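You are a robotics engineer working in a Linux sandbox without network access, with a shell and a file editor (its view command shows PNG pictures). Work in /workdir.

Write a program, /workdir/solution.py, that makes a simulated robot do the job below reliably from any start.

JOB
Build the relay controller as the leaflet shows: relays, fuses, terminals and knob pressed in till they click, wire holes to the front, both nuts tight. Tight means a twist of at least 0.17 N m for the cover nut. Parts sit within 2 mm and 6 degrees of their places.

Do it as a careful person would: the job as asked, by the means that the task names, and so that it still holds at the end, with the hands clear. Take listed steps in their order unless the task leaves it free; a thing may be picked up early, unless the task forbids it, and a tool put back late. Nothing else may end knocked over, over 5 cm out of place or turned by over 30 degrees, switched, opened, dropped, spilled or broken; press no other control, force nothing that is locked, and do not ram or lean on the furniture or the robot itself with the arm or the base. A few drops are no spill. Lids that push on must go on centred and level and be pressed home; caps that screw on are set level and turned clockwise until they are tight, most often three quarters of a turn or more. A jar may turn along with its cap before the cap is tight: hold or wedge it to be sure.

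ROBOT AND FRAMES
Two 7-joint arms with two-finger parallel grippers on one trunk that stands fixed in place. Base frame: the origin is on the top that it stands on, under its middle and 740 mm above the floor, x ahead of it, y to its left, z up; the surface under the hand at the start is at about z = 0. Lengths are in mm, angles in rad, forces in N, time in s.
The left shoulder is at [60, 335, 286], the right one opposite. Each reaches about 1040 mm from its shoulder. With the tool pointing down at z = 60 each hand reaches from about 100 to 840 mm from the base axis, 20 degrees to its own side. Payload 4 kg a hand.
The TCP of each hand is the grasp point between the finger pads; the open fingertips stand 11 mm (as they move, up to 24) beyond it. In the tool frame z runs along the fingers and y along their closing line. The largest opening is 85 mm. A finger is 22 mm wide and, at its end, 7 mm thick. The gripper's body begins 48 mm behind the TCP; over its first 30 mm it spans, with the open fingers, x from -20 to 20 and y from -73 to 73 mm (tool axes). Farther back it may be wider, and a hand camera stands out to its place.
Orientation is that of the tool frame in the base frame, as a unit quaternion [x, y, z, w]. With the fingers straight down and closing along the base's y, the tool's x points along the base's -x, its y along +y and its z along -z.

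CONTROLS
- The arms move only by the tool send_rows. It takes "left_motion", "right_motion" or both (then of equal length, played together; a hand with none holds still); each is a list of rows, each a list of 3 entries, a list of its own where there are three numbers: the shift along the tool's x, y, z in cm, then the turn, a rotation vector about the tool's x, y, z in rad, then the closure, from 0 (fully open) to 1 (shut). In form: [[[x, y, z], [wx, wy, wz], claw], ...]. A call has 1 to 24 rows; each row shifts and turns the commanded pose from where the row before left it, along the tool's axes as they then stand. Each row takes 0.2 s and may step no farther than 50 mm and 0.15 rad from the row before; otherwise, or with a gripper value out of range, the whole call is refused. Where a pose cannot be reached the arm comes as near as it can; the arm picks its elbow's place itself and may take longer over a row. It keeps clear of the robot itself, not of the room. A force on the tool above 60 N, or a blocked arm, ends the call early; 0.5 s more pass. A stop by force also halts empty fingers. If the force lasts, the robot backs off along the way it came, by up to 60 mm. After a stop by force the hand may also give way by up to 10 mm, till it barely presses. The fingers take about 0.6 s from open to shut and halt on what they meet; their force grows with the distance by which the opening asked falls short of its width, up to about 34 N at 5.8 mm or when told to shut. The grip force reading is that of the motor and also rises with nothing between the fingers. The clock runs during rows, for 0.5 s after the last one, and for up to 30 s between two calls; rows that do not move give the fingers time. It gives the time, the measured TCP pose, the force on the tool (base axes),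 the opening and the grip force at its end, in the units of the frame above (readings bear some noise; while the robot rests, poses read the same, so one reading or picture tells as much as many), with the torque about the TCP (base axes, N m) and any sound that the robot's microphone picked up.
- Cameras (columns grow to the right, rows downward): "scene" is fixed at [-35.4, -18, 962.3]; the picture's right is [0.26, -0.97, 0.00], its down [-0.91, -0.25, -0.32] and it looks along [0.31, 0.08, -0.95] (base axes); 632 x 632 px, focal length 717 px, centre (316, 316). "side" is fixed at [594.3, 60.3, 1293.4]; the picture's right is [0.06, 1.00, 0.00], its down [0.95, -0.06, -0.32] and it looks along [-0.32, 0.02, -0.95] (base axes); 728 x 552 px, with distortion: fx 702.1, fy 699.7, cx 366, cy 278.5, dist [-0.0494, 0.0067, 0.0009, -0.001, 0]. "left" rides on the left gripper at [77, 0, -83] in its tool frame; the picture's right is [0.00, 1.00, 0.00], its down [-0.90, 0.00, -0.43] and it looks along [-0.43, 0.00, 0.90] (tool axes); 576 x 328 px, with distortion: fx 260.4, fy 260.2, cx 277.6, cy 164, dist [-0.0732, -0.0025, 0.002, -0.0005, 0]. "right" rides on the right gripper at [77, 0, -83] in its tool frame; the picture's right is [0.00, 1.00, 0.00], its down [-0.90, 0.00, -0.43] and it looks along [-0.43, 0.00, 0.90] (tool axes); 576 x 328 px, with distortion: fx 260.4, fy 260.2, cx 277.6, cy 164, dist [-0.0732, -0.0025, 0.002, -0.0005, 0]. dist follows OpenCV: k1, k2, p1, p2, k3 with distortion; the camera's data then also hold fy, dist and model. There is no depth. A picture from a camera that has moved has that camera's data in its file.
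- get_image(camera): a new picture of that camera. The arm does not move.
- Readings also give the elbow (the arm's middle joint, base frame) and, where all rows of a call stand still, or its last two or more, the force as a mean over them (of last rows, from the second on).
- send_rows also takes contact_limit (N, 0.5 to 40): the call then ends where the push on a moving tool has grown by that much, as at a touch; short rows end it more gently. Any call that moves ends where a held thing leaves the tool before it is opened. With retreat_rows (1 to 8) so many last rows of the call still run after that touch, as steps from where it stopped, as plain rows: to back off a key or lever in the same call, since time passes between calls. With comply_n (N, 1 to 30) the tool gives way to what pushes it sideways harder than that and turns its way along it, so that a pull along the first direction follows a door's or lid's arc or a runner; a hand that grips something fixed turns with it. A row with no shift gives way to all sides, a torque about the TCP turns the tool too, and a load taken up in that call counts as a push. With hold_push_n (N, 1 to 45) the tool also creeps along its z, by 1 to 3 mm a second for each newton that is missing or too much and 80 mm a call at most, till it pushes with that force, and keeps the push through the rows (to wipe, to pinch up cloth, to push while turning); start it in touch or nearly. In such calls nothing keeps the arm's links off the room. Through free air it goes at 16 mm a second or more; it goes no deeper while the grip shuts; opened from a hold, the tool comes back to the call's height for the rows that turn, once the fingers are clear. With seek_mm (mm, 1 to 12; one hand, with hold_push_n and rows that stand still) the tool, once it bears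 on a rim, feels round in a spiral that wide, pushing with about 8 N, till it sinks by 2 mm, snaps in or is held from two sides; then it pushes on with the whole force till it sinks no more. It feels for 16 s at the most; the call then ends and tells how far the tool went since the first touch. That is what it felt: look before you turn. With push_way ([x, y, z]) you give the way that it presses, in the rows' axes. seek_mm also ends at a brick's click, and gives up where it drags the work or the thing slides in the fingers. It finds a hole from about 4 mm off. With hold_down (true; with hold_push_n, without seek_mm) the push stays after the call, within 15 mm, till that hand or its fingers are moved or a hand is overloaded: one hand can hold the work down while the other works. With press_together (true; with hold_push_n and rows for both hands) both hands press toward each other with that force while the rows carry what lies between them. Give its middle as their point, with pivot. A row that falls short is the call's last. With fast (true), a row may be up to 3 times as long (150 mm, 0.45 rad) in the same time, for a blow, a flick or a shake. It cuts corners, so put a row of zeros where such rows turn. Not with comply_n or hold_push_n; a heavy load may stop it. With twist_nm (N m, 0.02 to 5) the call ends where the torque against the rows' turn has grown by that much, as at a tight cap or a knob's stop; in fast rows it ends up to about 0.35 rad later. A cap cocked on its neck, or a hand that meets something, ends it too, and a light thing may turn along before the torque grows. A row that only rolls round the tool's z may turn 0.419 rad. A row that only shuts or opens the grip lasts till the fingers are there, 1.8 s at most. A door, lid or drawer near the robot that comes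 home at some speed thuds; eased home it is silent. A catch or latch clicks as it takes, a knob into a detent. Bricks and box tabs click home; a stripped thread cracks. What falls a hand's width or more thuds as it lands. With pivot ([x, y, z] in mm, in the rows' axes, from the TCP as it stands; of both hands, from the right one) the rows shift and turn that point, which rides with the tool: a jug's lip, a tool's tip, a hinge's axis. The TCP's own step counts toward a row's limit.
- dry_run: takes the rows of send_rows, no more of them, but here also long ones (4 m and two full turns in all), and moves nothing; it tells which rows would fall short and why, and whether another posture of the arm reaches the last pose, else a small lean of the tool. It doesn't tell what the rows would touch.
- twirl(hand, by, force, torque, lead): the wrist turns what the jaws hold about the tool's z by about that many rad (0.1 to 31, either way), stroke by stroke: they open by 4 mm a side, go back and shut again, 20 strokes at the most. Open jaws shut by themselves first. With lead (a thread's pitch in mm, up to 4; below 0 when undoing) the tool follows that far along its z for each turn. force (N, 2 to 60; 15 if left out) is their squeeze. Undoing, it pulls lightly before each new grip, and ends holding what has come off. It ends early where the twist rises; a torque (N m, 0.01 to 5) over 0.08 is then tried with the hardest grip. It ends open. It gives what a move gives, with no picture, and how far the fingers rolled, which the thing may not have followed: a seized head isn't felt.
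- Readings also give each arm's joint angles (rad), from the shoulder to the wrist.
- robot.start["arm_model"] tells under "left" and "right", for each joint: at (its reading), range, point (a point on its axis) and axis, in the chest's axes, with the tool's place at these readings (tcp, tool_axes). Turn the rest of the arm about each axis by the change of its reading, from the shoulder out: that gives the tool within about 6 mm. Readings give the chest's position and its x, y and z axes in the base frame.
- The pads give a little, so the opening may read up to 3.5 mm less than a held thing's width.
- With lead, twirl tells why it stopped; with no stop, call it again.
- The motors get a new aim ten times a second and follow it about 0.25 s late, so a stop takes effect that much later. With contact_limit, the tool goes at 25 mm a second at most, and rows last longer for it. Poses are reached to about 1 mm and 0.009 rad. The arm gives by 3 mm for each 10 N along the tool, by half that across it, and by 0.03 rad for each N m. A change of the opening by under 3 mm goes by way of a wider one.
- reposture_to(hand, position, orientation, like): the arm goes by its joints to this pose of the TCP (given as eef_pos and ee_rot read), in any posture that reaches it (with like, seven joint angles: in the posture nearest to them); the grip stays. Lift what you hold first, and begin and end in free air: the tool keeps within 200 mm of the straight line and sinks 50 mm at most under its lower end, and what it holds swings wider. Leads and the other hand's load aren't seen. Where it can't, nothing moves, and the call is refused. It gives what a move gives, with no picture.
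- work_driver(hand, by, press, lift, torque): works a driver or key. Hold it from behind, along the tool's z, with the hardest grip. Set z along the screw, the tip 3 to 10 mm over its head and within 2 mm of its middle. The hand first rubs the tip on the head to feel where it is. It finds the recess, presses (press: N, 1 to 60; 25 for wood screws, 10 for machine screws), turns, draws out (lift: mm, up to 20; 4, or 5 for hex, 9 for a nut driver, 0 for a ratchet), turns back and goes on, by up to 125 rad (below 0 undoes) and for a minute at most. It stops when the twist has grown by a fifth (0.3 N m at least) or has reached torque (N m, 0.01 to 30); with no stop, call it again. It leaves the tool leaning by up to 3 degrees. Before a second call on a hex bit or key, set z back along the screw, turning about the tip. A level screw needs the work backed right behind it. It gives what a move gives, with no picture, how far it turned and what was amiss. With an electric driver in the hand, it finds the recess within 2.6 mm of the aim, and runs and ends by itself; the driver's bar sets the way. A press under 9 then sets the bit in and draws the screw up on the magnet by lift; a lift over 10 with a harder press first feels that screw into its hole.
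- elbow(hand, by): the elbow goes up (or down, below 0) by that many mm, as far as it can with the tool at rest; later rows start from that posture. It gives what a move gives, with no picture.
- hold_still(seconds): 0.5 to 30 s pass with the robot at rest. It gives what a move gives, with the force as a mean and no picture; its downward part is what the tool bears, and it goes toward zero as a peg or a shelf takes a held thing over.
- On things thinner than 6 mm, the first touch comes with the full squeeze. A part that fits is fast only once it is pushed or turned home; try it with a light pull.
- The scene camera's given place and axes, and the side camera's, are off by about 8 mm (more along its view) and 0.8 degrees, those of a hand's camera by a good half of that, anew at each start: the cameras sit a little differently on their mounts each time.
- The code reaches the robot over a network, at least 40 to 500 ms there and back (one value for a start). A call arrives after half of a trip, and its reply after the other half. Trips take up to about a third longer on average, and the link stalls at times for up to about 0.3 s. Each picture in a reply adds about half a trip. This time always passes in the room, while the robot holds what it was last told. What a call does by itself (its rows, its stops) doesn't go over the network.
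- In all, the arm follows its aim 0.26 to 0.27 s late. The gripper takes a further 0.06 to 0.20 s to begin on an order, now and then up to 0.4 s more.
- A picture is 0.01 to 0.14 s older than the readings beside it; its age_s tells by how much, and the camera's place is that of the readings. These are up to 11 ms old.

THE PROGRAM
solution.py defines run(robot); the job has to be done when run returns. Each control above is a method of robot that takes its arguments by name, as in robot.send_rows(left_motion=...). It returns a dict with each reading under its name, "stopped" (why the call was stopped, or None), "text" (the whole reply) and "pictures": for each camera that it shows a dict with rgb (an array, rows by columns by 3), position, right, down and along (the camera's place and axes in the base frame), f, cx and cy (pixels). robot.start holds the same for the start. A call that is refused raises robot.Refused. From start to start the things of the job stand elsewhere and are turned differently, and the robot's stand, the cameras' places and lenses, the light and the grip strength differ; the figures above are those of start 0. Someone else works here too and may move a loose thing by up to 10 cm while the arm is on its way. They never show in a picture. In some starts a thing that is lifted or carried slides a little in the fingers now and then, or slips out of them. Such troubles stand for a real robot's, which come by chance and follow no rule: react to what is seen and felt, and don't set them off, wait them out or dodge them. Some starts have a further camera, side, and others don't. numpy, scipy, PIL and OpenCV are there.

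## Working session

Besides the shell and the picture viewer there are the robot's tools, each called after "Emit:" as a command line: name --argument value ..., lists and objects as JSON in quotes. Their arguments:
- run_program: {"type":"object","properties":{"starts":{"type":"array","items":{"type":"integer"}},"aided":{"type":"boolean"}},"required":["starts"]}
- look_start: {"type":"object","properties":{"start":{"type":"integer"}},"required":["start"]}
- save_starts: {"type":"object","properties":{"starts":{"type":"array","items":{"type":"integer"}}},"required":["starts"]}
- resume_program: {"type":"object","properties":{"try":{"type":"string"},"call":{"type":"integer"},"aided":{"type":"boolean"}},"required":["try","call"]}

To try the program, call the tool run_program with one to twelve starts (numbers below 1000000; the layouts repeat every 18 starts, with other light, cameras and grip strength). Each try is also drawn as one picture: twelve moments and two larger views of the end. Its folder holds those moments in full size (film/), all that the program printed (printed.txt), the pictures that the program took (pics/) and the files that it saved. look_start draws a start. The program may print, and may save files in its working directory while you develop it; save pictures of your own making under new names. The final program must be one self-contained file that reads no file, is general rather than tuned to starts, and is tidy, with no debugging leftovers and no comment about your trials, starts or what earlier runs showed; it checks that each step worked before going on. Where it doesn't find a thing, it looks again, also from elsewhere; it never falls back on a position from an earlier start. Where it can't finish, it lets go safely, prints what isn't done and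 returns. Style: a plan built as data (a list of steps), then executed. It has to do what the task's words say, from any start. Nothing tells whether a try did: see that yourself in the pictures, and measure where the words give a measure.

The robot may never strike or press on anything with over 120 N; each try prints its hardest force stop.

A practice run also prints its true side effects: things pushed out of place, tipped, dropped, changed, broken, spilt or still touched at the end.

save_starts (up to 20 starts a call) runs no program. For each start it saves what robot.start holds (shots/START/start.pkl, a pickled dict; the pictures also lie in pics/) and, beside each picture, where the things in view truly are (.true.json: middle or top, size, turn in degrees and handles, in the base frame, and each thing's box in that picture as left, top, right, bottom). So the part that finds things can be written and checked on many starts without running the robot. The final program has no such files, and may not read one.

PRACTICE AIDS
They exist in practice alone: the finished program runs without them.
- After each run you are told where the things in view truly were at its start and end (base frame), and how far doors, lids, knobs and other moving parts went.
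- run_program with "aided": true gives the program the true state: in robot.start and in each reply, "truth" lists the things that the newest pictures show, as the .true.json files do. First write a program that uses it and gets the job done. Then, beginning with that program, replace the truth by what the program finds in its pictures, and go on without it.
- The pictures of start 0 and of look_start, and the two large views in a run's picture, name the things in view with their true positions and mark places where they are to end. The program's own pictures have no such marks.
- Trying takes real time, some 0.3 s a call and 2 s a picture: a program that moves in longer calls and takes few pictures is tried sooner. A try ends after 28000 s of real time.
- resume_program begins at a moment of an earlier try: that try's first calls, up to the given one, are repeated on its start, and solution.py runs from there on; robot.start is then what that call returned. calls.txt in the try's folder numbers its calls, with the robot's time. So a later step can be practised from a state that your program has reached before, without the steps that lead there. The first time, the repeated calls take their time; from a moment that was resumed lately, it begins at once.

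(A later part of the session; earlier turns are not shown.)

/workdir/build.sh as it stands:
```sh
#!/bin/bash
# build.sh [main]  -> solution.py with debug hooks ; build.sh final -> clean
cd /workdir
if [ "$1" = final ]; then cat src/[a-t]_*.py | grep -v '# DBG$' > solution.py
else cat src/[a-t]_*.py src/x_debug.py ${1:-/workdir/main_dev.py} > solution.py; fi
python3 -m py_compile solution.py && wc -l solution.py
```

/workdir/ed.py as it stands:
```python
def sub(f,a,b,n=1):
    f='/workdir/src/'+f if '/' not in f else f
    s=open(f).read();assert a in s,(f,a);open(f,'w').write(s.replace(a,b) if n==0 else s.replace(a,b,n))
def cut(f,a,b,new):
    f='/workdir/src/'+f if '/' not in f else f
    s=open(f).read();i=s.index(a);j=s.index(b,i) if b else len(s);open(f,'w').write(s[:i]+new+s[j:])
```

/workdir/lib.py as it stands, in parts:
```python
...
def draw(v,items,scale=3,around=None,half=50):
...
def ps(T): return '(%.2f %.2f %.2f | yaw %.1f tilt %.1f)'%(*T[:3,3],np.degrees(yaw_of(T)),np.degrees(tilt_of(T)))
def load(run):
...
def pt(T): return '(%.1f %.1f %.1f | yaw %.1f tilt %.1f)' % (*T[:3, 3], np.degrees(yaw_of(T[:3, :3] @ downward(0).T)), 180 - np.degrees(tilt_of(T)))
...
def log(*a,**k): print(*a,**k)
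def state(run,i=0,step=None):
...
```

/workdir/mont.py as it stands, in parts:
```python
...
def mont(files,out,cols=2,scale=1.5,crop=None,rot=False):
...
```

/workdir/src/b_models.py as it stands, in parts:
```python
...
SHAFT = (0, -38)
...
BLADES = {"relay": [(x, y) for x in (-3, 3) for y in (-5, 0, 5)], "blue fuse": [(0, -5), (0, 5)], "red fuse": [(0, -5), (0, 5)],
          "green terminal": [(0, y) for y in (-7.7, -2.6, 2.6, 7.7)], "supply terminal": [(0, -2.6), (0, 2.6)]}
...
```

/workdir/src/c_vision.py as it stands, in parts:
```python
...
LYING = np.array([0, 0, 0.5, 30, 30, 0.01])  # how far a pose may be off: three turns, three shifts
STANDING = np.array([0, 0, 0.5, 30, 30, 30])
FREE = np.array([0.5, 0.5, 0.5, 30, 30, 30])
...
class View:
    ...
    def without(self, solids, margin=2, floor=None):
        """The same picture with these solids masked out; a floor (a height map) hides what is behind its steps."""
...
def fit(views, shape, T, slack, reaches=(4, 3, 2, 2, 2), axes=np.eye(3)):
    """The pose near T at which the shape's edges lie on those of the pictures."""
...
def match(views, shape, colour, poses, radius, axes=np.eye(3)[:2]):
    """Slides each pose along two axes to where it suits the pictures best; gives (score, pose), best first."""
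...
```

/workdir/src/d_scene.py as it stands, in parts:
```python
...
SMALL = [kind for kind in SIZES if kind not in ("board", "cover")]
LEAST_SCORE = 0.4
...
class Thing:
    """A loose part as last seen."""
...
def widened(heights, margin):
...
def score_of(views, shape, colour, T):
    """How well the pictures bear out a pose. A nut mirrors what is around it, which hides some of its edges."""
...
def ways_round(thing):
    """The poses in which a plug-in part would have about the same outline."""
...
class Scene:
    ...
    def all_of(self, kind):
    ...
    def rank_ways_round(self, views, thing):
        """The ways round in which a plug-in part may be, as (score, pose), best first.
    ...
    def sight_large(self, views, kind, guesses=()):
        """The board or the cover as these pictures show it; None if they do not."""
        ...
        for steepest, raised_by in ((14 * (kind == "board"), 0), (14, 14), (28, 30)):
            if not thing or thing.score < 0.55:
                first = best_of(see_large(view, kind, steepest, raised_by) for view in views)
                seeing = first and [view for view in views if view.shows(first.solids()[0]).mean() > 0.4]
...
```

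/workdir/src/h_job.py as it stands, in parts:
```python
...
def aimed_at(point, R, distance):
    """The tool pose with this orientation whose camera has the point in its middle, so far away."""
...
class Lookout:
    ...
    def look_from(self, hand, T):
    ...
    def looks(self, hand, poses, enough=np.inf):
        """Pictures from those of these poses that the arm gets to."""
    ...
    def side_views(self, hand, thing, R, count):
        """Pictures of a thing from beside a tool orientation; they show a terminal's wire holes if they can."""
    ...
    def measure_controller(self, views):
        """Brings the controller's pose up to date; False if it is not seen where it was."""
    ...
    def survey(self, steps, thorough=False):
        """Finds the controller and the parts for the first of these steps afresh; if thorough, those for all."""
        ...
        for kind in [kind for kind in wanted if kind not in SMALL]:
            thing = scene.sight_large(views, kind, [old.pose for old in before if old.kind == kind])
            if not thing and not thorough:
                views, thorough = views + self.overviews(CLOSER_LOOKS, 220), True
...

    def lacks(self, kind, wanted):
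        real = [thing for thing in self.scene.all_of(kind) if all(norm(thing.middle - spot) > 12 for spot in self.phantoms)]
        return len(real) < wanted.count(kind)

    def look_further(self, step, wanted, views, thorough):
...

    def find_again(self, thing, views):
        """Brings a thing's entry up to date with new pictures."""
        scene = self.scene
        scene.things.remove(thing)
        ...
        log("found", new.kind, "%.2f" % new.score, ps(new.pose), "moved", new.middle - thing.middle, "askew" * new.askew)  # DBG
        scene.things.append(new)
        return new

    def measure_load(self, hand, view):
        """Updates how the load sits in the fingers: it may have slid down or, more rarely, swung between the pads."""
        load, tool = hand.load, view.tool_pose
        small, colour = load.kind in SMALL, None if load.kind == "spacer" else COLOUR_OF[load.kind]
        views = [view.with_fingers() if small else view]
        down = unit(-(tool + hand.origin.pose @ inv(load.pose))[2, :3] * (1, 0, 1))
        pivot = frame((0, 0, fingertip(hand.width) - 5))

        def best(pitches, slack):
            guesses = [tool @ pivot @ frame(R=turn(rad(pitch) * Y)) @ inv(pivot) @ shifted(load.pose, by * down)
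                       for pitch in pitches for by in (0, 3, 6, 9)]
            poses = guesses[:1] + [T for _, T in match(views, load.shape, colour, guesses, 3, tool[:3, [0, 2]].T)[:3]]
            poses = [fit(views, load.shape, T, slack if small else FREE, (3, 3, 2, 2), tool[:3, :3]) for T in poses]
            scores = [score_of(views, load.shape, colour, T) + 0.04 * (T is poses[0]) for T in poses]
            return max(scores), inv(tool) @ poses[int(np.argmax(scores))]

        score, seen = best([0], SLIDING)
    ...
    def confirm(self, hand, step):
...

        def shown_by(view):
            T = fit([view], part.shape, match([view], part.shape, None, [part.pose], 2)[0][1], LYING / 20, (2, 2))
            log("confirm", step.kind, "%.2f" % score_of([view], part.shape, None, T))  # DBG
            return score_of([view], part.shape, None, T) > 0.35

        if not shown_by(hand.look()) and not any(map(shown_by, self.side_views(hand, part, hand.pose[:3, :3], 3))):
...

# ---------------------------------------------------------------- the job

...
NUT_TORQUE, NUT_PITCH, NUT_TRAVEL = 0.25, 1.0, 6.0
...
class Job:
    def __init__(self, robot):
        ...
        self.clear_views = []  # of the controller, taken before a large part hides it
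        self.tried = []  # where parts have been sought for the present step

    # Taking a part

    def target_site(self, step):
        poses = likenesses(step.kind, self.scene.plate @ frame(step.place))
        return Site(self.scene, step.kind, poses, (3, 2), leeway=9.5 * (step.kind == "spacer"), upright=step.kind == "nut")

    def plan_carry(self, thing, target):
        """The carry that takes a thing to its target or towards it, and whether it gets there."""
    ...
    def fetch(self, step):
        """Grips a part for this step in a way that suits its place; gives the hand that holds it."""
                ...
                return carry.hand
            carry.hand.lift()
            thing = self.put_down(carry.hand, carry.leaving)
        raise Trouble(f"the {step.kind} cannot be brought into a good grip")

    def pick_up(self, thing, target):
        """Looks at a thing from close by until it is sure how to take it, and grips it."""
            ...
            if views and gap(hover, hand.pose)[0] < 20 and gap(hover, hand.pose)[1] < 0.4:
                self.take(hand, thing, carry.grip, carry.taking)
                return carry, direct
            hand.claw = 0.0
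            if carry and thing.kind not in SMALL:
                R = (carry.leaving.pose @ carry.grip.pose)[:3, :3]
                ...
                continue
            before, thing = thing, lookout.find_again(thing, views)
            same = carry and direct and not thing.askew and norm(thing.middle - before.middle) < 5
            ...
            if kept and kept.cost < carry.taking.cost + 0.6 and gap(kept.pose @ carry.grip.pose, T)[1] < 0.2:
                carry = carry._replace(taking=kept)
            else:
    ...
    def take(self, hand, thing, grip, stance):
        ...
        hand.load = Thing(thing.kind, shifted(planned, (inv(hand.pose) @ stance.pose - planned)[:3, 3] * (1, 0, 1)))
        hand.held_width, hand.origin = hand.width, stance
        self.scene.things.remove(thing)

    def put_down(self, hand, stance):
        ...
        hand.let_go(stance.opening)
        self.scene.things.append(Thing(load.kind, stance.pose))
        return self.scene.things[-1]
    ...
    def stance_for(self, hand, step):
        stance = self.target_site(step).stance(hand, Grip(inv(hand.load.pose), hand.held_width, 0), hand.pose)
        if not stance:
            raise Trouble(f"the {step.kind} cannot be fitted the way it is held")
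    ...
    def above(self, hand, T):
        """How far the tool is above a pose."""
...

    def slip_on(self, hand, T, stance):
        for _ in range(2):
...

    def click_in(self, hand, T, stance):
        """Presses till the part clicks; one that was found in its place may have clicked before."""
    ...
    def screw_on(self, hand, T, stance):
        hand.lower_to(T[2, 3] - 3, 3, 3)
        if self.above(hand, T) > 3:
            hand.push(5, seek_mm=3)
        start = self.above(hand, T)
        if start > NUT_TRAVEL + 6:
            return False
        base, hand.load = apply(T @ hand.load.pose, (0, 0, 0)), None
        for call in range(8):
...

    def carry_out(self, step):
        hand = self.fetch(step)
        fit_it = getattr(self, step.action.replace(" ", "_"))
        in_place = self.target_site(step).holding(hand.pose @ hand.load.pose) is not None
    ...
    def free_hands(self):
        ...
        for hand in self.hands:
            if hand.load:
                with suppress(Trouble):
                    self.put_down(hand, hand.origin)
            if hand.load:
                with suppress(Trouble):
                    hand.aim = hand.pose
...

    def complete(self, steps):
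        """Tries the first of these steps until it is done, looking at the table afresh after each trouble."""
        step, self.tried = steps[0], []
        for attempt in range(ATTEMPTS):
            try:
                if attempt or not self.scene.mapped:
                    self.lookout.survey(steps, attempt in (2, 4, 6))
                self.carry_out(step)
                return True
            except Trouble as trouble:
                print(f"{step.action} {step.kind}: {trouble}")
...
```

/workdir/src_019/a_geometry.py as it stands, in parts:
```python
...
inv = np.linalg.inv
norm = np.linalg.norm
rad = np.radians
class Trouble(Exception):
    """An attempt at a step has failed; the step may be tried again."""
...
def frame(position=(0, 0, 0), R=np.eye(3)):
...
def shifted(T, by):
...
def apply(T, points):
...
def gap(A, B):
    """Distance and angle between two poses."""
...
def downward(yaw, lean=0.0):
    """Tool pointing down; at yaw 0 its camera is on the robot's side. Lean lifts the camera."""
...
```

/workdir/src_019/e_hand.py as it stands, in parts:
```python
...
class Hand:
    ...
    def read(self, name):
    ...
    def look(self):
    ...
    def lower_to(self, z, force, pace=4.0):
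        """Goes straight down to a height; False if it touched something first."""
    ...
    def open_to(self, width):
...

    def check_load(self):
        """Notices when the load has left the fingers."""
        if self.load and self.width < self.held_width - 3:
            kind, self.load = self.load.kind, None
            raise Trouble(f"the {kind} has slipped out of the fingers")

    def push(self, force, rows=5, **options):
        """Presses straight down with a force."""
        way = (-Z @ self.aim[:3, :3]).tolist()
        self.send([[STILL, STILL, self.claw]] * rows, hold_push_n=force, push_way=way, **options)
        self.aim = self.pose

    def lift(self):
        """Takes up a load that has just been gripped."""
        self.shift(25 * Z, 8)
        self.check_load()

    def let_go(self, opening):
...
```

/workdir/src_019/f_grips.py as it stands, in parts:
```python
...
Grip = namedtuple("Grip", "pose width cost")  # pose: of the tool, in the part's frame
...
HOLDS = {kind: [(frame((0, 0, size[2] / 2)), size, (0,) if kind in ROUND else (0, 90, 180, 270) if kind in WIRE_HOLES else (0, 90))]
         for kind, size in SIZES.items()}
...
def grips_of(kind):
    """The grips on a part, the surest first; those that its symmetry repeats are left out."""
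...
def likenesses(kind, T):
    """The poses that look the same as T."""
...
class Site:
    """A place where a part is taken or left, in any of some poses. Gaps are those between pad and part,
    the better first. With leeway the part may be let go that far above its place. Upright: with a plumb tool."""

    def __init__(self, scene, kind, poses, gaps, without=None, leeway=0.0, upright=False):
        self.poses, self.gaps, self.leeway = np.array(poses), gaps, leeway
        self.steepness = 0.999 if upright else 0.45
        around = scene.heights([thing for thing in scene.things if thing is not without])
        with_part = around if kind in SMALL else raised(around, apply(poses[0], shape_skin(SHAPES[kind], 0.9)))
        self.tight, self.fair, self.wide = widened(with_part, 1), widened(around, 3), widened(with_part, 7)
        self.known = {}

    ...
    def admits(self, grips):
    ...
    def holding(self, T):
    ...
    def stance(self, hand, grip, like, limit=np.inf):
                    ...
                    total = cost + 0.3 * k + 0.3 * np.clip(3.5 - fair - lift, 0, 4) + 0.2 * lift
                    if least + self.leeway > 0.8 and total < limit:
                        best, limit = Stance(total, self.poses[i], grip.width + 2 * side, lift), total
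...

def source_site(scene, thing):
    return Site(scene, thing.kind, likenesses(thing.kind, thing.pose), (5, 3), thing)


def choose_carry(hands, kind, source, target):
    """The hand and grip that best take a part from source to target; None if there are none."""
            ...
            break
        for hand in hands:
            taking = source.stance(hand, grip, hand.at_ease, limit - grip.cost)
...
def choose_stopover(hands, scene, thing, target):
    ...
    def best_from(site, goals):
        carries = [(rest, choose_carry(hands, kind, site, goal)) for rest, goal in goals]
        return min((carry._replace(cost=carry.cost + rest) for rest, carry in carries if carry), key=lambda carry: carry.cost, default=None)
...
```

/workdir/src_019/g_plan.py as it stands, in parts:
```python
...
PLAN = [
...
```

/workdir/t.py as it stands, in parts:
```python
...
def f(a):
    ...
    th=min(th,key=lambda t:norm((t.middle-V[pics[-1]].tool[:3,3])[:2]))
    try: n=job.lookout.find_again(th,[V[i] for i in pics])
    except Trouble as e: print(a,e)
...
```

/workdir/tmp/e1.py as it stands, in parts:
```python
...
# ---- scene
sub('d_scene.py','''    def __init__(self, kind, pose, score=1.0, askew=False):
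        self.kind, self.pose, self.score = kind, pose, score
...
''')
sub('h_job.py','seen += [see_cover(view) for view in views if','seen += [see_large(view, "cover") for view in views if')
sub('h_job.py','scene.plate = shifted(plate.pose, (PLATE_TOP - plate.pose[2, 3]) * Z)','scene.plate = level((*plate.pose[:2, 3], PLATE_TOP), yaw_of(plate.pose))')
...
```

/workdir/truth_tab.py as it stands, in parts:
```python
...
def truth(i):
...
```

```bash
cd /workdir && cat > tmp/e2.py <<'EOF'
import sys; sys.path.insert(0,'/workdir')
from ed import *
sub('d_scene.py','''            if not thing or thing.score < 0.55:
                first =''','''            if not thing or thing.score < (0.53 if kind == "board" else 0.62):
                first =''')
# ---- hand
cut('e_hand.py','    def check_load(self):','    def push(self','''    def check_load(self):
        """Notices when the load has left the fingers."""
        if self.load and self.width < self.held_width - 3:
            kind = self.load.kind
            self.unload()
            raise Trouble(f"the {kind} has slipped out of the fingers")

    def unload(self):
        """Lets go of whatever is between the fingers, after lowering it onto what is below."""
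        self.aim, self.load = self.pose, None
        self.open_to(0)
        if self.width > 1.5:
            self.lower_to(0, 3, 10)
            self.let_go(self.width + 8)

''')
# ---- grips
sub('f_grips.py','''        self.tight, self.fair, self.wide = widened(with_part, 1), widened(around, 3), widened(with_part, 7)
''','''        self.tight, self.fair, self.wide = widened(with_part, margin), widened(around, 3), widened(with_part, 3 + 4 * margin)
''')
sub('f_grips.py','''    the better first. With leeway the part may be let go that far above its place. Upright: with a plumb tool."""

    def __init__(self, scene, kind, poses, gaps, without=None, leeway=0.0, upright=False):''','''    the better first. With leeway the part may be let go that far above its place. Upright: with a plumb tool.
    The margin is kept beside the fingers; a grip that was planned with it is checked again without."""

    def __init__(self, scene, kind, poses, gaps, margin, without=None, leeway=0.0, upright=False):''')
sub('f_grips.py','''        self.steepness = 0.999 if upright else 0.45
''','''        self.steepness = 0.999 if upright else 0.4 + 0.05 * margin
        self.least_room = 1.3 * margin - 0.5
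''')
sub('f_grips.py','if least + self.leeway > 0.8 and','if least + self.leeway > self.least_room and')
sub('f_grips.py','''def source_site(scene, thing):
    return Site(scene, thing.kind, likenesses(thing.kind, thing.pose), (5, 3), thing)''','''def source_site(scene, thing, margin=1):
    return Site(scene, thing.kind, likenesses(thing.kind, thing.pose), (5, 3), margin, thing)''')
cut('f_grips.py','def choose_carry(','        for hand in hands:','''def choose_carry(hands, kind, source, target, effort=1500):
    """The hand and grip that best take a part from source to target; None if there are none.
    The effort is the number of grips tried in order; as many again are sampled from the rest."""
    best, limit, grips = None, np.inf, grips_of(kind)
    grips = list(compress(grips, source.admits(grips) & target.admits(grips)))
    for grip in grips[:effort] + grips[effort::len(grips) // effort + 1]:
        if best and grip.cost > min(limit, best.grip.cost + effort / 200):
            break
''')
sub('f_grips.py','choose_carry(hands, kind, site, goal)) for','choose_carry(hands, kind, site, goal, 150)) for')
# ---- lookout
sub('h_job.py','''    def find_again(self, thing, views):
        """Brings a thing's entry up to date with new pictures."""
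''','''    def find_again(self, hand, thing, views):
        """Brings a thing's entry up to date with this hand's new pictures."""
''')
sub('h_job.py','''        scene.things.append(new)
        return new

''','''        scene.things.append(new)
        if new.kind in BLADES:
            self.orient(hand, new, thing, views)
        return new

    def orient(self, hand, thing, before, views):
        """Settles which way round a plug-in part is; unless it plainly stands upright, it is looked at from all round."""
        pose = min(ways_round(thing), key=lambda T: gap(T, before.pose)[1])
        if not (before.oriented and gap(pose, before.pose)[0] < 8 and gap(pose, before.pose)[1] < 0.3):
            (score, pose), (next_score, _) = self.scene.rank_ways_round(views, thing)[:2]
            if pose[2, 2] < 0.95 or score < next_score + 0.4:
                views = views + self.looks(hand, [aimed_at(thing.middle, downward(yaw, rad(-15)), 170)
                                                  for yaw in rad(np.arange(-30, 300, 60)) * hand.outward])
                pose = self.scene.rank_ways_round(views, thing)[0][1]
        if gap(pose, thing.pose)[1] > 0.1:
            thing.pose = fit(views, thing.shape, pose, FREE if thing.askew else LYING * (1, 1, 1, 1, 1, 30), (2, 2))
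        thing.oriented = True

''')
# ---- job
sub('h_job.py','''    def target_site(self, step):
        poses = likenesses(step.kind, self.scene.plate @ frame(step.place))
        return Site(self.scene, step.kind, poses, (3, 2), leeway''','''    def target_site(self, step, margin=1):
        poses = likenesses(step.kind, self.scene.plate @ frame(step.place))
        return Site(self.scene, step.kind, poses, (3, 2), margin, leeway''')
sub('h_job.py','stance = self.target_site(step).stance(hand, Grip(inv(hand.load.pose), hand.held_width, 0), hand.pose)\n','''grip = Grip(inv(hand.load.pose), hand.held_width, 0)
        stance = self.target_site(step).stance(hand, grip, hand.pose) or self.target_site(step, 0).stance(hand, grip, hand.pose)
''')
cut('h_job.py','            before, thing = thing, lookout.find_again(thing, views)','                carry = carry._replace(taking=kept)','''            before, thing = thing, lookout.find_again(hand, thing, views)
            same = carry and norm(thing.middle - before.middle) < 5 and (thing.askew, direct) != (True, True)
            kept = same and target.holding(thing.pose) is None and source_site(scene, thing, 0).stance(hand, carry.grip, T)
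            if kept and kept.cost < carry.taking.cost + 1 and gap(kept.pose @ carry.grip.pose, T)[1] < 0.2:
''')
sub('h_job.py','''        hand.held_width, hand.origin = hand.width, stance
        self.scene.things.remove(thing)
''','''        hand.held_width, hand.origin = hand.width, stance
''')
sub('h_job.py','''                self.take(hand, thing, carry.grip, carry.taking)
                return carry, direct
''','''                self.take(hand, thing, carry.grip, carry.taking)
                scene.things.remove(thing)
                return carry, direct
''')
sub('h_job.py','self.scene.things.append(Thing(load.kind, stance.pose))','self.scene.things.append(Thing(load.kind, stance.pose, oriented=True))')
cut('h_job.py','    def slip_on(self','    def click_in(self','''    def urge(self, hand, T, force, seek):
        """Pushes a part that has stopped short; only if it does not give way is its guide felt for."""
        before = self.above(hand, T)
        hand.push(force)
        if self.above(hand, T) > before - 2:
            hand.push(force, seek_mm=seek)

    def slip_on(self, hand, T, stance):
        for urged in range(3):
            if urged:
                self.urge(hand, T, 8, 4)
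            hand.lower_to(T[2, 3] + stance.lift + 0.5, 4)
            if self.above(hand, T) < max(stance.lift + 1.5, 9.5):
                return True
        return False

    def lower_over_studs(self, hand, T, stance):
        for urged in range(5):
            if urged:
                self.urge(hand, T, 9, 3)
            hand.lower_to(T[2, 3] - 2, 5)
            if self.above(hand, T) < 1.5:
                return True
        return False

''')
sub('h_job.py','''        if self.above(hand, T) > 3:
            hand.push(5, seek_mm=3)
        start = self.above(hand, T)
''','''        for seek in ({}, {"seek_mm": 3}):
            if self.above(hand, T) > (NUT_TRAVEL + 3 if seek else 3):
                hand.push(5, **seek)
        start = self.above(hand, T)
''')
sub('h_job.py','''base, hand.load = apply(T @ hand.load.pose, (0, 0, 0)), None''','''base, hand.load = (hand.pose @ hand.load.pose)[:3, 3] - start * Z, None''')
cut('h_job.py','''            if hand.load:
                with suppress(Trouble):
                    hand.aim = hand.pose''','    def complete(','''            if hand.load:
                with suppress(Trouble):
                    hand.unload()

''')
sub('h_job.py','''    def carry_out(self, step):
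        hand = self.fetch(step)
''','''    def carry_out(self, step, missing):
        """Fetches a part and fits it. While one of its kind is missing, its place is first felt for it."""
        hand = missing and self.feel_for(step) or self.fetch(step)
''')
sub('h_job.py','''    def pick_up(self, thing, target):''','''    def feel_for(self, step):
        """Grips a part that has slipped into its place unseen; gives the hand that holds it, or None."""
        target = self.target_site(step)
        thing = Thing(step.kind, target.poses[0])
        carry = choose_carry(self.hands, step.kind, source_site(self.scene, thing), target)
        with suppress(Trouble):
            if carry:
                view = self.lookout.look_from(carry.hand, shifted(carry.taking.pose @ carry.grip.pose, 80 * Z))
                before = self.scene.plate
                self.lookout.measure_controller([view])
                self.take(carry.hand, thing, carry.grip, carry.taking._replace(pose=self.scene.plate @ inv(before) @ carry.taking.pose))
                return carry.hand
        return None

    def pick_up(self, thing, target):''')
sub('h_job.py','''            try:
                if attempt or not self.scene.mapped:
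                    self.lookout.survey(steps, attempt in (2, 4, 6))
                self.carry_out(step)
''','''            self.scene.least_score = LEAST_SCORE - 0.012 * attempt
            try:
                if attempt or not self.scene.mapped:
                    self.lookout.survey(steps, attempt in (2, 4, 6))
                self.carry_out(step, self.has_let_go and self.lookout.lacks(step.kind, [other.kind for other in steps]))
''')
EOF
python3 tmp/e2.py
```

```text
(no output)
```

```bash
cd /workdir && cat > tmp/e3.py <<'EOF'
import sys; sys.path.insert(0,'/workdir')
from ed import *
sub('h_job.py','self.carry_out(step, self.has_let_go and self.lookout.lacks(step.kind, [other.kind for other in steps]))','self.carry_out(step)')
sub('h_job.py','''    def carry_out(self, step, missing):
        """Fetches a part and fits it. While one of its kind is missing, its place is first felt for it."""
        hand = missing and self.feel_for(step) or self.fetch(step)
''','''    def carry_out(self, step):
        hand = self.feel_for(step) or self.fetch(step)
''')
sub('h_job.py','''            hand.lift()
        for _ in range(3):
''','''            hand.lift()
        self.maybe_there = step.kind in SMALL
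        for _ in range(3):
''')
sub('h_job.py','''        """Grips a part that has slipped into its place unseen; gives the hand that holds it, or None."""
        target = self.target_site(step)
        thing = Thing(step.kind, target.poses[0])
''','''        """Grips a part that an earlier attempt has left in its place unseen; gives the hand that holds it, or None."""
        thing = Thing(step.kind, self.scene.plate @ frame(step.place))
        if not self.maybe_there or any(norm((seen.middle - thing.middle)[:2]) < 20 for seen in self.lookout.real(step.kind)):
            return None
        self.maybe_there = False
''')
sub('h_job.py','source_site(self.scene, thing), target)\n        with suppress','source_site(self.scene, thing), self.target_site(step))\n        with suppress')
sub('h_job.py','''        self.tried = []  # where parts have been sought for the present step
''','''        self.tried = []  # where parts have been sought for the present step
        self.maybe_there = False  # a part has been on its way to the place of the present step
''')
sub('h_job.py','step, self.tried = steps[0], []','step, self.tried, self.maybe_there = steps[0], [], False')
sub('h_job.py','''    def lacks(self, kind, wanted):
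        real = [thing for thing in self.scene.all_of(kind) if all(norm(thing.middle - spot) > 12 for spot in self.phantoms)]
        return len(real) < wanted.count(kind)
''','''    def real(self, kind):
        return [thing for thing in self.scene.all_of(kind) if all(norm(thing.middle - spot) > 12 for spot in self.phantoms)]

    def lacks(self, kind, wanted):
        return len(self.real(kind)) < wanted.count(kind)
''')
sub('h_job.py','''            thing = scene.sight_large(views, kind, [old.pose for old in before if old.kind == kind])
''','''            guesses = [old.pose for old in before if old.kind == kind] + [scene.plate @ frame(steps[0].place)] * (kind == wanted[0])
            thing = scene.sight_large(views, kind, guesses)
''')
sub('h_job.py','''        def shown_by(view):
            T = fit([view], part.shape, match([view], part.shape, None, [part.pose], 2)[0][1], LYING / 20, (2, 2))
''','''        def shown_by(view):
            self.measure_controller([view])
            T = match([view], part.shape, None, [self.scene.plate @ frame(step.place)], 2)[0][1]
            T = fit([view], part.shape, T, LYING / 20, (2, 2))
''')
EOF
python3 tmp/e3.py; ./build.sh final; grep -n "confirm" runs/01[69]*/log.txt | awk '{print $3}' | sort -n | head -20 | tr '\n' ' '; sed -n '/def pick_up/,/def take/p' src/h_job.py
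```

```text
2068 solution.py
fuse fuse fuse fuse fuse fuse fuse fuse fuse fuse fuse fuse fuse fuse fuse fuse fuse fuse terminal terminal     def pick_up(self, thing, target):
        """Looks at a thing from close by until it is sure how to take it, and grips it."""
        scene, lookout = self.scene, self.lookout
        carry, direct = self.plan_carry(thing, target)
        views = []
        for _ in range(6):
            hand = carry.hand if carry else self.hands[int(thing.middle[1] < 0)]
            T = carry.taking.pose @ carry.grip.pose if carry else frame(thing.middle, hand.at_ease[:3, :3])
            log("carry", direct, hand.side, carry and "%.2f %s w%.0f c%.2f" % (carry.cost, pt(carry.grip.pose), *carry.grip[1:]), "at", pt(T), "to", carry and pt(carry.leaving.pose @ carry.grip.pose))  # DBG
            hover = shifted(T, (max(solid[:, 2].max() for solid in thing.solids()) + 50 - T[2, 3]) * Z)
            if views and not carry:
                raise Trouble(f"no grip on the {thing.kind} is free")
            if views and gap(hover, hand.pose)[0] < 20 and gap(hover, hand.pose)[1] < 0.4:
                self.take(hand, thing, carry.grip, carry.taking)
                scene.things.remove(thing)
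                return carry, direct
            hand.claw = 0.0
            if carry and thing.kind not in SMALL:
                R = (carry.leaving.pose @ carry.grip.pose)[:3, :3]
                self.clear_views = lookout.looks(hand, [aimed_at(scene.plate[:3, 3] + 25 * Z, R, 200)])
            plain = carry and T[2, 2] < -0.9 and not thing.askew
            views = lookout.side_views(hand, thing, T[:3, :3], 1 if plain else 2)
            try:
                views += [lookout.look_from(hand, hover)] if carry or not views else []
            except Blocked:
                (carry, direct), views = self.plan_carry(thing, target), []
                continue
            before, thing = thing, lookout.find_again(hand, thing, views)
            same = carry and norm(thing.middle - before.middle) < 5 and (thing.askew, direct) != (True, True)
            kept = same and target.holding(thing.pose) is None and source_site(scene, thing, 0).stance(hand, carry.grip, T)
            if kept and kept.cost < carry.taking.cost + 1 and gap(kept.pose @ carry.grip.pose, T)[1] < 0.2:
                carry = carry._replace(taking=kept)
            else:
                carry, direct = self.plan_carry(thing, target)
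        raise Trouble(f"the {thing.kind} cannot be reached")

    def take(self, hand, thing, grip, stance):
```

```bash
cd /workdir && cat > tmp/e4.py <<'EOF'
import sys; sys.path.insert(0,'/workdir')
from ed import *
sub('h_job.py','FREE if thing.askew else LYING * (1, 1, 1, 1, 1, 30), (2, 2))','FREE if thing.askew else STANDING, (2, 2))')
cut('h_job.py','        def shown_by(view):','# ---------------------------------------------------------------- the job','''        def shown_by(view):
            T = match([view], part.shape, None, [self.scene.plate @ frame(step.place)], 2)[0][1]
            T = fit([view], part.shape, T, LYING / 20, (2, 2))
            log("confirm", step.kind, "%.2f" % score_of([view], part.shape, None, T))  # DBG
            return score_of([view], part.shape, None, T) > 0.35

        if not shown_by(hand.look()):
            views = self.side_views(hand, part, hand.pose[:3, :3], 3)
            if not (self.measure_controller(views) and any(map(shown_by, views))):
                raise Trouble(f"the {step.kind} is not seen in its place")


''')
sub('h_job.py','''        views = []
        for _ in range(6):
            hand = carry''','''        views = []
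        for _ in range(7):
            hand = carry''')
sub('h_job.py','(thing.askew, direct) != (True, True)','not (direct and thing.askew)')
sub('/workdir/t.py','find_again(th,','find_again(job.hands[0],th,')
EOF
python3 tmp/e4.py; ./build.sh final
cat > tmp/f.py <<'EOF'
from lib import *
from t import setup
import re
L=open('runs/019_start77/log.txt').read().split('\n')
print('\n'.join(l[:170] for l in L[1300:1345] if 'PIC' in l or 'seen' in l or 'TROUBLE' in l or 'carry' in l))
EOF
python3 tmp/f.py
```

```text
2069 solution.py
TROUBLE cover the cover has slipped out of the fingers
   #920 l PIC 256
   #922 l PIC 257
   #924 l PIC 258
   #926 l PIC 259
   #928 l PIC 260
   #931 r PIC 261
   #933 r PIC 262
   #935 r PIC 263
   #937 r PIC 264
   #939 r PIC 265
seen nut 0.89 [240.05  36.35  15.  ] (240.05 36.35 8.00 | yaw -0.0 tilt 0.0) 
seen nut 0.86 [240.13 104.09  15.  ] (240.13 104.09 8.00 | yaw 0.0 tilt 0.0) 
seen knob 0.63 [ 363.79 -219.54   22.15] (363.79 -219.54 14.00 | yaw -0.0 tilt 0.0) 
seen cover 0.47 [393.66 224.6   47.24] (393.66 224.60 18.24 | yaw 4.5 tilt 0.0) 
carry True left 1.75 (0.0 4.0 68.3 | yaw 90.0 tilt 0.0) w45 c1.27 at (393.3 228.6 86.5 | yaw 94.5 tilt 0.0) to (330.6 74.2 84.0 | yaw 89.9 tilt 0.0)
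   #942 l PIC 266
   #944 l PIC 267
   #946 l PIC 268
TROUBLE cover the cover is no longer where it was
   #948 l PIC 269
   #950 l PIC 270
```

```bash
cd /workdir && cat > tmp/f.py <<'EOF'
from lib import *
from t import setup
V,job=setup('019_start77',256);S=job.scene
t=time.time();th=S.sight_large([V[i] for i in range(256,266)],'cover',[S.plate]);print(th.score,ps(th.pose),th.middle,time.time()-t)
t=time.time();t2=S.sight_large([V[i] for i in (267,268)],'cover',[th.pose]);print(t2.score,ps(t2.pose),t2.middle,time.time()-t)
t=time.time();t3=S.sight_large([V[i] for i in (267,268)],'cover',[]);print(t3.score,ps(t3.pose),t3.middle,time.time()-t)
S.things.append(t2);t=time.time();c,d=job.plan_carry(t2,job.target_site(PLAN[13]));print(c.cost,pt(c.taking.pose@c.grip.pose),time.time()-t)
mont([draw(V[i],[('cover',t2.pose)],2) for i in (267,268)],'tmp/m.png',1,1)
EOF
python3 tmp/f.py; sed -i 's/choose_carry(job.hands,.board.,src,tg);t1=time.time()-t/choose_carry(job.hands,"board",src,tg);t1=time.time()-t;print(run,c and "%.2f"%c.cost,"%.0fs"%t1,flush=True);return/' tmp/b.py; python3 tmp/b.py
```

```text
0.7795907385593335 (394.05 219.99 18.43 | yaw 5.1 tilt 8.1) [393.7  224.06  47.14] 2.816342353820801
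0.7758969616083329 (393.87 220.20 18.79 | yaw 5.0 tilt 7.9) [393.6  224.2   47.51] 0.3339540958404541
0.7758266451097857 (393.87 220.20 18.79 | yaw 5.0 tilt 7.9) [393.6  224.2   47.51] 0.9054515361785889
2.012782476294934 (393.2 229.6 86.4 | yaw 95.0 tilt 7.9) 2.8166348934173584
016_start55 5.47 5s
016_start54 4.61 6s
016_start57 4.87 1s
016_start59 None 1s
016_start58 5.89 2s
016_start65 5.85 1s
016_start66 2.71 1s
016_start69 2.07 1s
016_start67 3.73 1s
016_start70 6.62 2s
016_start71 3.15 1s
019_start72 4.61 1s
019_start73 5.29 1s
019_start74 3.90 1s
019_start77 6.39 1s
019_start78 3.69 1s
019_start83 6.01 2s
019_start85 3.91 1s
```

View /workdir/tmp/m.png

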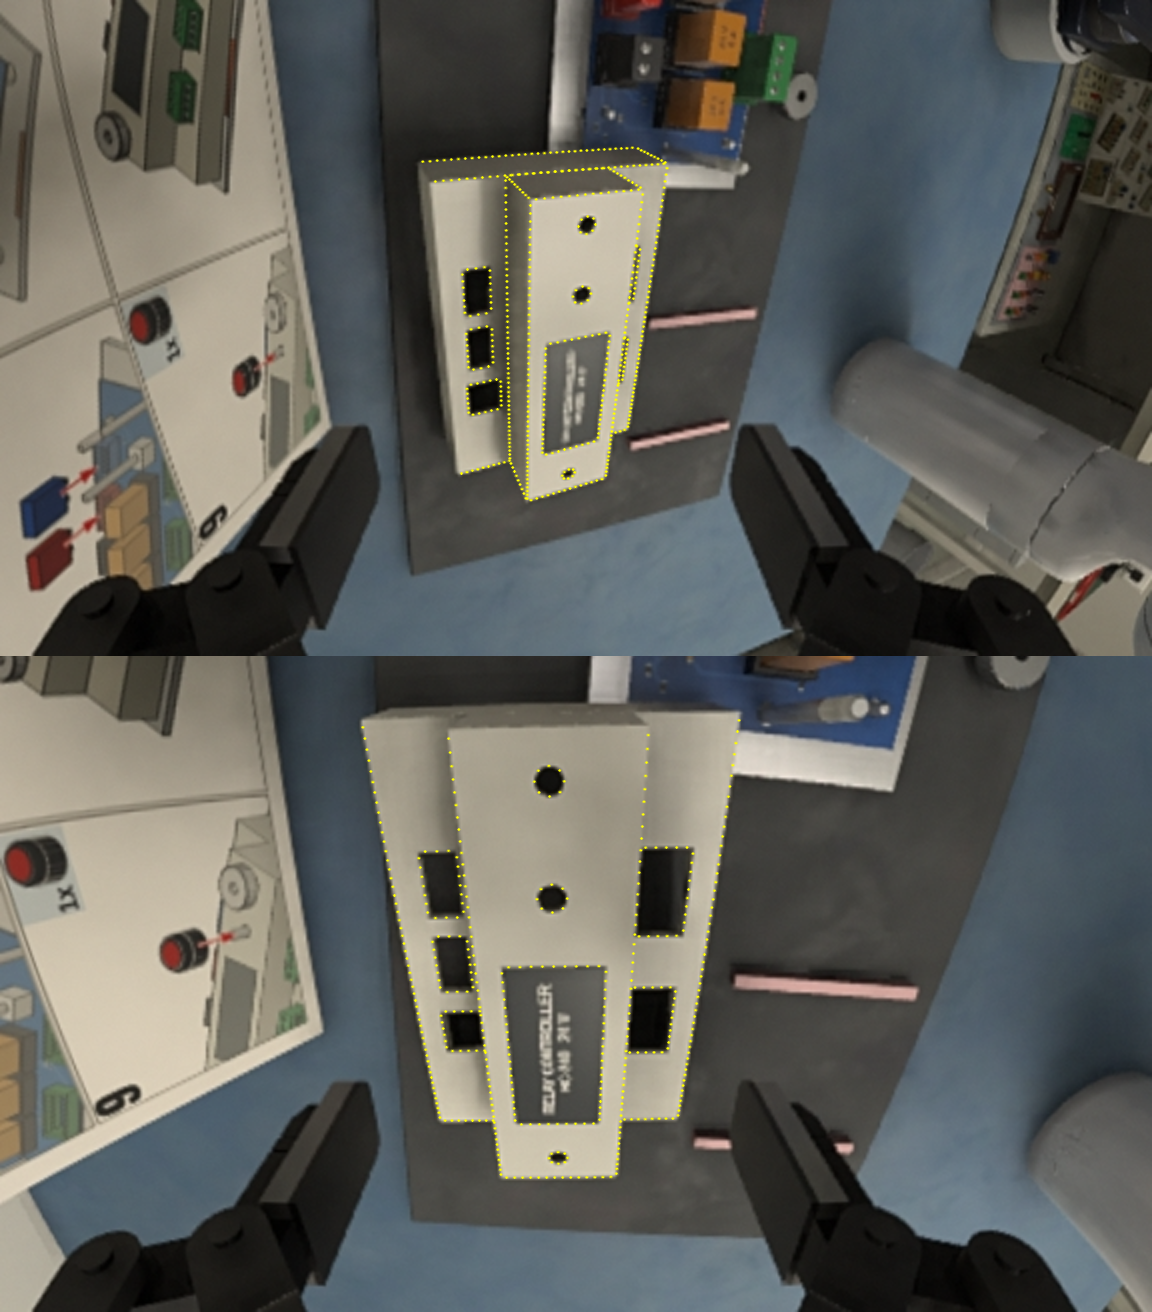

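```bash
cd /workdir && cat > tmp/f.py <<'EOF'
from lib import *
job=state('016_start59',4);S=job.scene;th=S.all_of('board')[0]
src,tg=source_site(S,th),job.target_site(PLAN[4])
G=grips_of('board');G2=list(compress(G,src.admits(G)&tg.admits(G)));print(len(G),len(G2),ps(th.pose))
out=[]
for i,g in enumerate(G2):
    for h in job.hands:
        a=src.stance(h,g,h.at_ease)
        b=a and tg.stance(h,g,a.pose@g.pose)
        if b: print(i,h.side,pt(g.pose),g.width,g.cost,a.cost,b.cost)
EOF
python3 tmp/f.py | head -20
```

```text
16536 10461 (212.54 361.79 12.89 | yaw 0.9 tilt 13.7)
9170 left (0.0 62.5 26.1 | yaw -90.0 tilt 39.0) 20.7 3.584595519143003 1.4050724095511486 1.2304826223972716
9387 left (36.0 9.6 27.5 | yaw -90.0 tilt 39.0) 13.7 3.674433811972696 2.0548493284663265 1.1318559030363644
9482 left (0.0 58.1 27.0 | yaw -90.0 tilt 39.0) 20.7 3.7104147298875074 1.4050724095511486 1.2304826223972716
9574 left (0.0 60.4 25.5 | yaw -90.0 tilt 45.0) 20.7 3.7445952765932193 1.229977807952321 1.2854034635985467
9860 left (0.0 54.5 27.4 | yaw -90.0 tilt 39.0) 20.7 3.8994338119726955 1.4050724095511486 1.2283514500168742
9941 left (0.0 56.8 26.2 | yaw -90.0 tilt 45.0) 20.7 3.9539351977995585 1.229977807952321 1.2879750561018968
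10080 left (0.0 66.0 25.5 | yaw -90.0 tilt 45.0) 20.7 4.053097245096172 1.1781803101164998 1.2808534649166425
10091 left (0.0 59.1 24.9 | yaw -90.0 tilt 51.0) 20.7 4.061770800207973 1.017954150416207 1.3056159487629455
10164 left (0.0 61.8 26.9 | yaw -90.0 tilt 45.0) 20.7 4.12210698742644 1.229977807952321 1.2879750561018968
10170 left (0.0 64.0 25.1 | yaw -90.0 tilt 51.0) 20.7 4.129128343127647 1.0065473649252366 1.3056159487629455
10354 left (0.0 58.3 27.7 | yaw -90.0 tilt 45.0) 20.7 4.333097245096172 1.229977807952321 1.2879750561018968
10401 left (0.0 60.6 26.1 | yaw -90.0 tilt 51.0) 20.7 4.38939581841745 1.017954150416207 1.3049816792630944
```

```bash
cd /workdir && cat > tmp/e5.py <<'EOF'
import sys; sys.path.insert(0,'/workdir')
from ed import *
cut('f_grips.py','def choose_carry(','        for hand in hands:','''def choose_carry(hands, kind, source, target, quick=False):
    """The hand and grip that best take a part from source to target; None if there are none.
    A quick search only samples the poorer grips."""
    best, limit, grips = None, np.inf, grips_of(kind)
    grips = list(compress(grips, source.admits(grips) & target.admits(grips)))
    for grip in grips[:150] + grips[150::len(grips) // 150 + 1] if quick else grips:
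        if best and grip.cost > (min(limit, best.grip.cost + 0.8) if quick else limit):
            break
''')
sub('f_grips.py','choose_carry(hands, kind, site, goal, 150)','choose_carry(hands, kind, site, goal, quick=True)')
EOF
python3 tmp/e5.py; cat > tmp/b.py <<'EOF'
from lib import *
from multiprocessing import Pool
def f(run):
    try: job=state(run,4)
    except Exception as e: return
    S=job.scene;th=S.all_of('board')[0];o=run+' '+ps(th.pose)
    src,tg=source_site(S,th),job.target_site(PLAN[4])
    for extra in (0,1):
        if extra: HOLDS['board'].append((frame((*SHAFT,6)),(14,14,12),(0,90,180,270)))
        grips_of.cache_clear();t=time.time()
        c=choose_carry(job.hands,'board',src,tg)
        o+='\n     %.2f %s %s w%.0f g%.2f a%.2f b%.2f %.0fs'%(c.cost,c.hand.side[0],pt(c.grip.pose),c.grip.width,c.grip.cost,c.taking.cost,c.leaving.cost,time.time()-t)
    HOLDS['board'].pop();print(o,flush=True)
if __name__=='__main__':
    Pool(2).map(f,[os.path.basename(r) for r in sorted(glob.glob('runs/01[69]_*'))],1)
EOF
python3 tmp/b.py; python3 summ.py 016 board 260;python3 summ.py 019 board 260
```

```text
016_start55 (228.89 285.66 16.72 | yaw -173.9 tilt 15.9)
     5.01 r (-38.6 26.0 25.0 | yaw 0.0 tilt 10.0) w33 g1.86 a2.20 b0.94 6s
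     5.01 r (-38.6 26.0 25.0 | yaw 0.0 tilt 10.0) w33 g1.86 a2.20 b0.94 5s
016_start54 (222.93 266.89 15.12 | yaw 149.5 tilt 10.4)
     4.56 l (-42.8 -26.0 26.0 | yaw 0.0 tilt 20.0) w33 g2.57 a0.98 b1.01 7s
     4.56 l (-42.8 -26.0 26.0 | yaw 0.0 tilt 20.0) w33 g2.57 a0.98 b1.01 7s
016_start57 (231.92 369.79 14.51 | yaw -54.1 tilt 5.8)
     4.44 l (36.0 4.2 28.1 | yaw 90.0 tilt 10.0) w14 g1.91 a1.50 b1.03 6s
     4.44 l (36.0 4.2 28.1 | yaw 90.0 tilt 10.0) w14 g1.91 a1.50 b1.03 6s
016_start58 (237.00 335.93 17.58 | yaw 12.3 tilt 5.6)
     5.54 r (36.0 -4.2 28.1 | yaw -90.0 tilt 10.0) w14 g1.91 a2.89 b0.74 6s
     4.34 l (-0.0 -47.3 28.4 | yaw 90.0 tilt 32.0) w14 g2.92 a1.04 b0.37 5s
016_start59 (212.54 361.79 12.89 | yaw 0.9 tilt 13.7)
     6.22 l (0.0 62.5 26.1 | yaw -90.0 tilt 39.0) w21 g3.58 a1.41 b1.23 5s
     6.22 l (0.0 62.5 26.1 | yaw -90.0 tilt 39.0) w21 g3.58 a1.41 b1.23 5s
016_start65 (216.80 344.88 14.08 | yaw 154.7 tilt 11.9)
     5.76 l (-48.2 -26.0 25.6 | yaw 0.0 tilt 32.0) w33 g3.39 a0.83 b1.53 6s
     5.76 l (-48.2 -26.0 25.6 | yaw 0.0 tilt 32.0) w33 g3.39 a0.83 b1.53 5s
016_start66 (171.16 174.30 5.85 | yaw 117.3 tilt 3.3)
     2.71 r (-35.0 26.0 25.4 | yaw 180.0 tilt 0.0) w33 g1.60 a0.63 b0.47 3s
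     2.71 r (-35.0 26.0 25.4 | yaw 180.0 tilt 0.0) w33 g1.60 a0.63 b0.47 3s
016_start67 (198.98 480.52 13.34 | yaw -154.4 tilt 7.3)
     3.73 l (-0.0 -9.2 28.6 | yaw 90.0 tilt 10.0) w21 g1.65 a1.28 b0.80 5s
     3.56 l (-0.0 -41.8 27.6 | yaw 90.0 tilt 10.0) w14 g1.85 a1.13 b0.58 5s
016_start69 (248.58 189.73 17.12 | yaw 37.0 tilt 0.6)
     2.07 r (0.0 -9.0 28.2 | yaw -90.0 tilt 0.0) w21 g0.99 a0.83 b0.25 4s
     2.07 r (0.0 -9.0 28.2 | yaw -90.0 tilt 0.0) w21 g0.99 a0.83 b0.25 4s
016_start71 (234.93 216.46 17.83 | yaw -142.0 tilt 0.3)
     3.15 r (0.0 18.0 28.2 | yaw -90.0 tilt 0.0) w21 g1.21 a1.52 b0.42 5s
     3.15 r (0.0 18.0 28.2 | yaw -90.0 tilt 0.0) w21 g1.21 a1.52 b0.42 5s
016_start70 (230.61 374.82 16.45 | yaw -46.7 tilt 10.2)
     5.42 l (0.0 4.1 27.0 | yaw -90.0 tilt 39.0) w21 g2.81 a1.28 b1.33 7s
     5.42 l (0.0 4.1 27.0 | yaw -90.0 tilt 39.0) w21 g2.81 a1.28 b1.33 6s
019_start72 (223.27 265.94 14.94 | yaw 149.4 tilt 10.5)
     4.50 l (-42.8 -26.0 26.0 | yaw 0.0 tilt 20.0) w33 g2.57 a0.97 b0.96 5s
     4.50 l (-42.8 -26.0 26.0 | yaw 0.0 tilt 20.0) w33 g2.57 a0.97 b0.96 6s
019_start73 (228.97 287.96 15.98 | yaw -174.0 tilt 16.1)
     5.29 r (-42.6 26.0 24.4 | yaw 180.0 tilt 10.0) w33 g2.16 a2.18 b0.95 7s
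     5.29 r (-42.6 26.0 24.4 | yaw 180.0 tilt 10.0) w33 g2.16 a2.18 b0.95 6s
019_start74 (209.09 241.05 13.06 | yaw -85.8 tilt 9.7)
     3.90 r (36.0 0.0 26.5 | yaw -90.0 tilt 0.0) w14 g1.20 a2.48 b0.22 6s
     3.90 r (36.0 0.0 26.5 | yaw -90.0 tilt 0.0) w14 g1.20 a2.48 b0.22 5s
019_start77 (210.95 361.18 12.59 | yaw 1.0 tilt 13.8)
     6.22 l (0.0 62.5 26.1 | yaw -90.0 tilt 39.0) w21 g3.58 a1.41 b1.23 8s
     6.22 l (0.0 62.5 26.1 | yaw -90.0 tilt 39.0) w21 g3.58 a1.41 b1.23 5s
019_start78 (184.35 194.70 10.22 | yaw -145.6 tilt 6.1)
     3.69 r (-35.0 26.0 25.4 | yaw 0.0 tilt 0.0) w33 g1.60 a1.54 b0.55 4s
     3.69 r (-35.0 26.0 25.4 | yaw 0.0 tilt 0.0) w33 g1.60 a1.54 b0.55 5s
019_start83 (216.77 344.71 13.27 | yaw 154.4 tilt 11.9)
     5.55 l (-43.7 -26.0 26.0 | yaw 0.0 tilt 32.0) w33 g3.21 a0.90 b1.44 6s
     5.55 l (-43.7 -26.0 26.0 | yaw 0.0 tilt 32.0) w33 g3.21 a0.90 b1.44 5s
019_start85 (199.56 480.11 13.42 | yaw -154.2 tilt 5.6)
     3.91 l (-0.0 -9.2 28.6 | yaw 90.0 tilt 10.0) w21 g1.65 a1.46 b0.80 5s
     3.72 l (-0.0 -41.8 27.6 | yaw 90.0 tilt 10.0) w14 g1.85 a1.29 b0.58 4s
54 s4 F0.67 | r  L10 w33 0.62 a0.07 K0.85 (0.4 0.3 42.8) P9s (-0.3 -0.6 -0.7) C0.62
55 s4 F0.68 | r  L10 w33 0.39 a0.42 K0.80 (-0.2 -0.5 -0.3) C0.63
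57 s4 F0.66 | l  L10 w14 0.67 a0.29 K0.82 (0.6 -0.5 43.7) P9s (0.2 -0.3 0.1) C0.67
58 s4 !! arm refuses: it found no wa K0.81 !! arm refuses: it found no wa K0.79 !! arm refuses: it found no wa K0.80 !! arm refuses: it found no wa K0.78 F0.66 | r  L10 w21 0.26 a0.38 K0.85 (-0.3 -0.5 -0.7) C0.65
59 s4 F0.55 | l  L45 w21 0.32 a0.83 K0.65 (-0.1 -0.8 1.7) P9s (-0.2 -1.6 0.1) C0.54
65 s4 !! arm refuses: it found no wa K0.78 !! arm refuses: it found no wa K0.79 !! arm refuses: it found no wa K0.79 !! arm refuses: it found no wa K0.80 !! arm refuses: it found no wa K0.80 !! arm refuses: it found no wa
66 s4 F0.66 | r  L0 w33 0.65 a0.35 K0.81 (-0.7 -0.1 -0.4) C0.64
67 s4 F0.66 | l  L10 w21 0.23 a0.28 K0.79 (-0.8 0.7 43.6) P9s (-0.3 -0.4 -0.8) C0.69
69 s4 F0.67 | r  L0 w21 0.28 a0.96 K0.82 (-0.5 0.6 6.4) P9s (0.2 -1.2 -0.8) C0.64
70 s4 F0.66 | r  L0 w19 0.65 a0.11 K0.79 (0.5 0.1 -0.2) C0.61
71 s4 F0.66 | r  L0 w21 0.28 a0.16 K0.83 !! has met something on its wa | r  L0 w21 0.23 a0.52 K0.83 F0.66 | r  L0 w21 0.29 a0.24 K0.83 (1.1 0.2 58.8) P9s (-0.1 1.7 43.8) P9s (0.4 1.4 -0.3) C0.61
72 s4 F0.70 | r  L10 w33 0.74 a0.14 K0.86 (-0.5 -0.8 4.9) P9s (0.7 0.2 -0.2)
73 s4 F0.63 | r  L20 w33 0.61 a0.13 K0.74 (0.2 -0.0 -0.3)
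74 s4 F0.60 !! cannot be fitted the way it | r  L10 w14 0.75 a0.37 K0.78 F0.60 | r  L0 w19 0.65 a0.05 K0.84 (0.6 0.1 43.8) P9s (0.4 1.1 -0.1)
77 s4 F0.66 !! is free K0.80 F0.67 !! is free K0.82 F0.67 !! is free K0.83 F0.64 !! has slipped out of the fing K0.82 F0.64 | l  L39 w21 0.54 a0.29 K0.74 (0.4 -0.2 44.0) P9s (-0.4 -1.4 -0.5)
78 s4 F0.68 | r  L0 w21 0.72 a0.34 K0.84 (0.9 -0.4 43.7) P9s (0.1 -1.5 -0.7)
83 s4 F0.58 !! cannot be fitted the way it | l  L32 w33 0.57 a-0.07 K0.76 F0.61 F0.67 | r  L20 w33 0.67 a-0.02 K0.78 (0.7 0.5 -0.3)
85 s4 F0.66 !! is free K0.74 F0.67 | l  L0 w33 0.69 a0.26 K0.78 (0.6 -0.1 -0.1)
```

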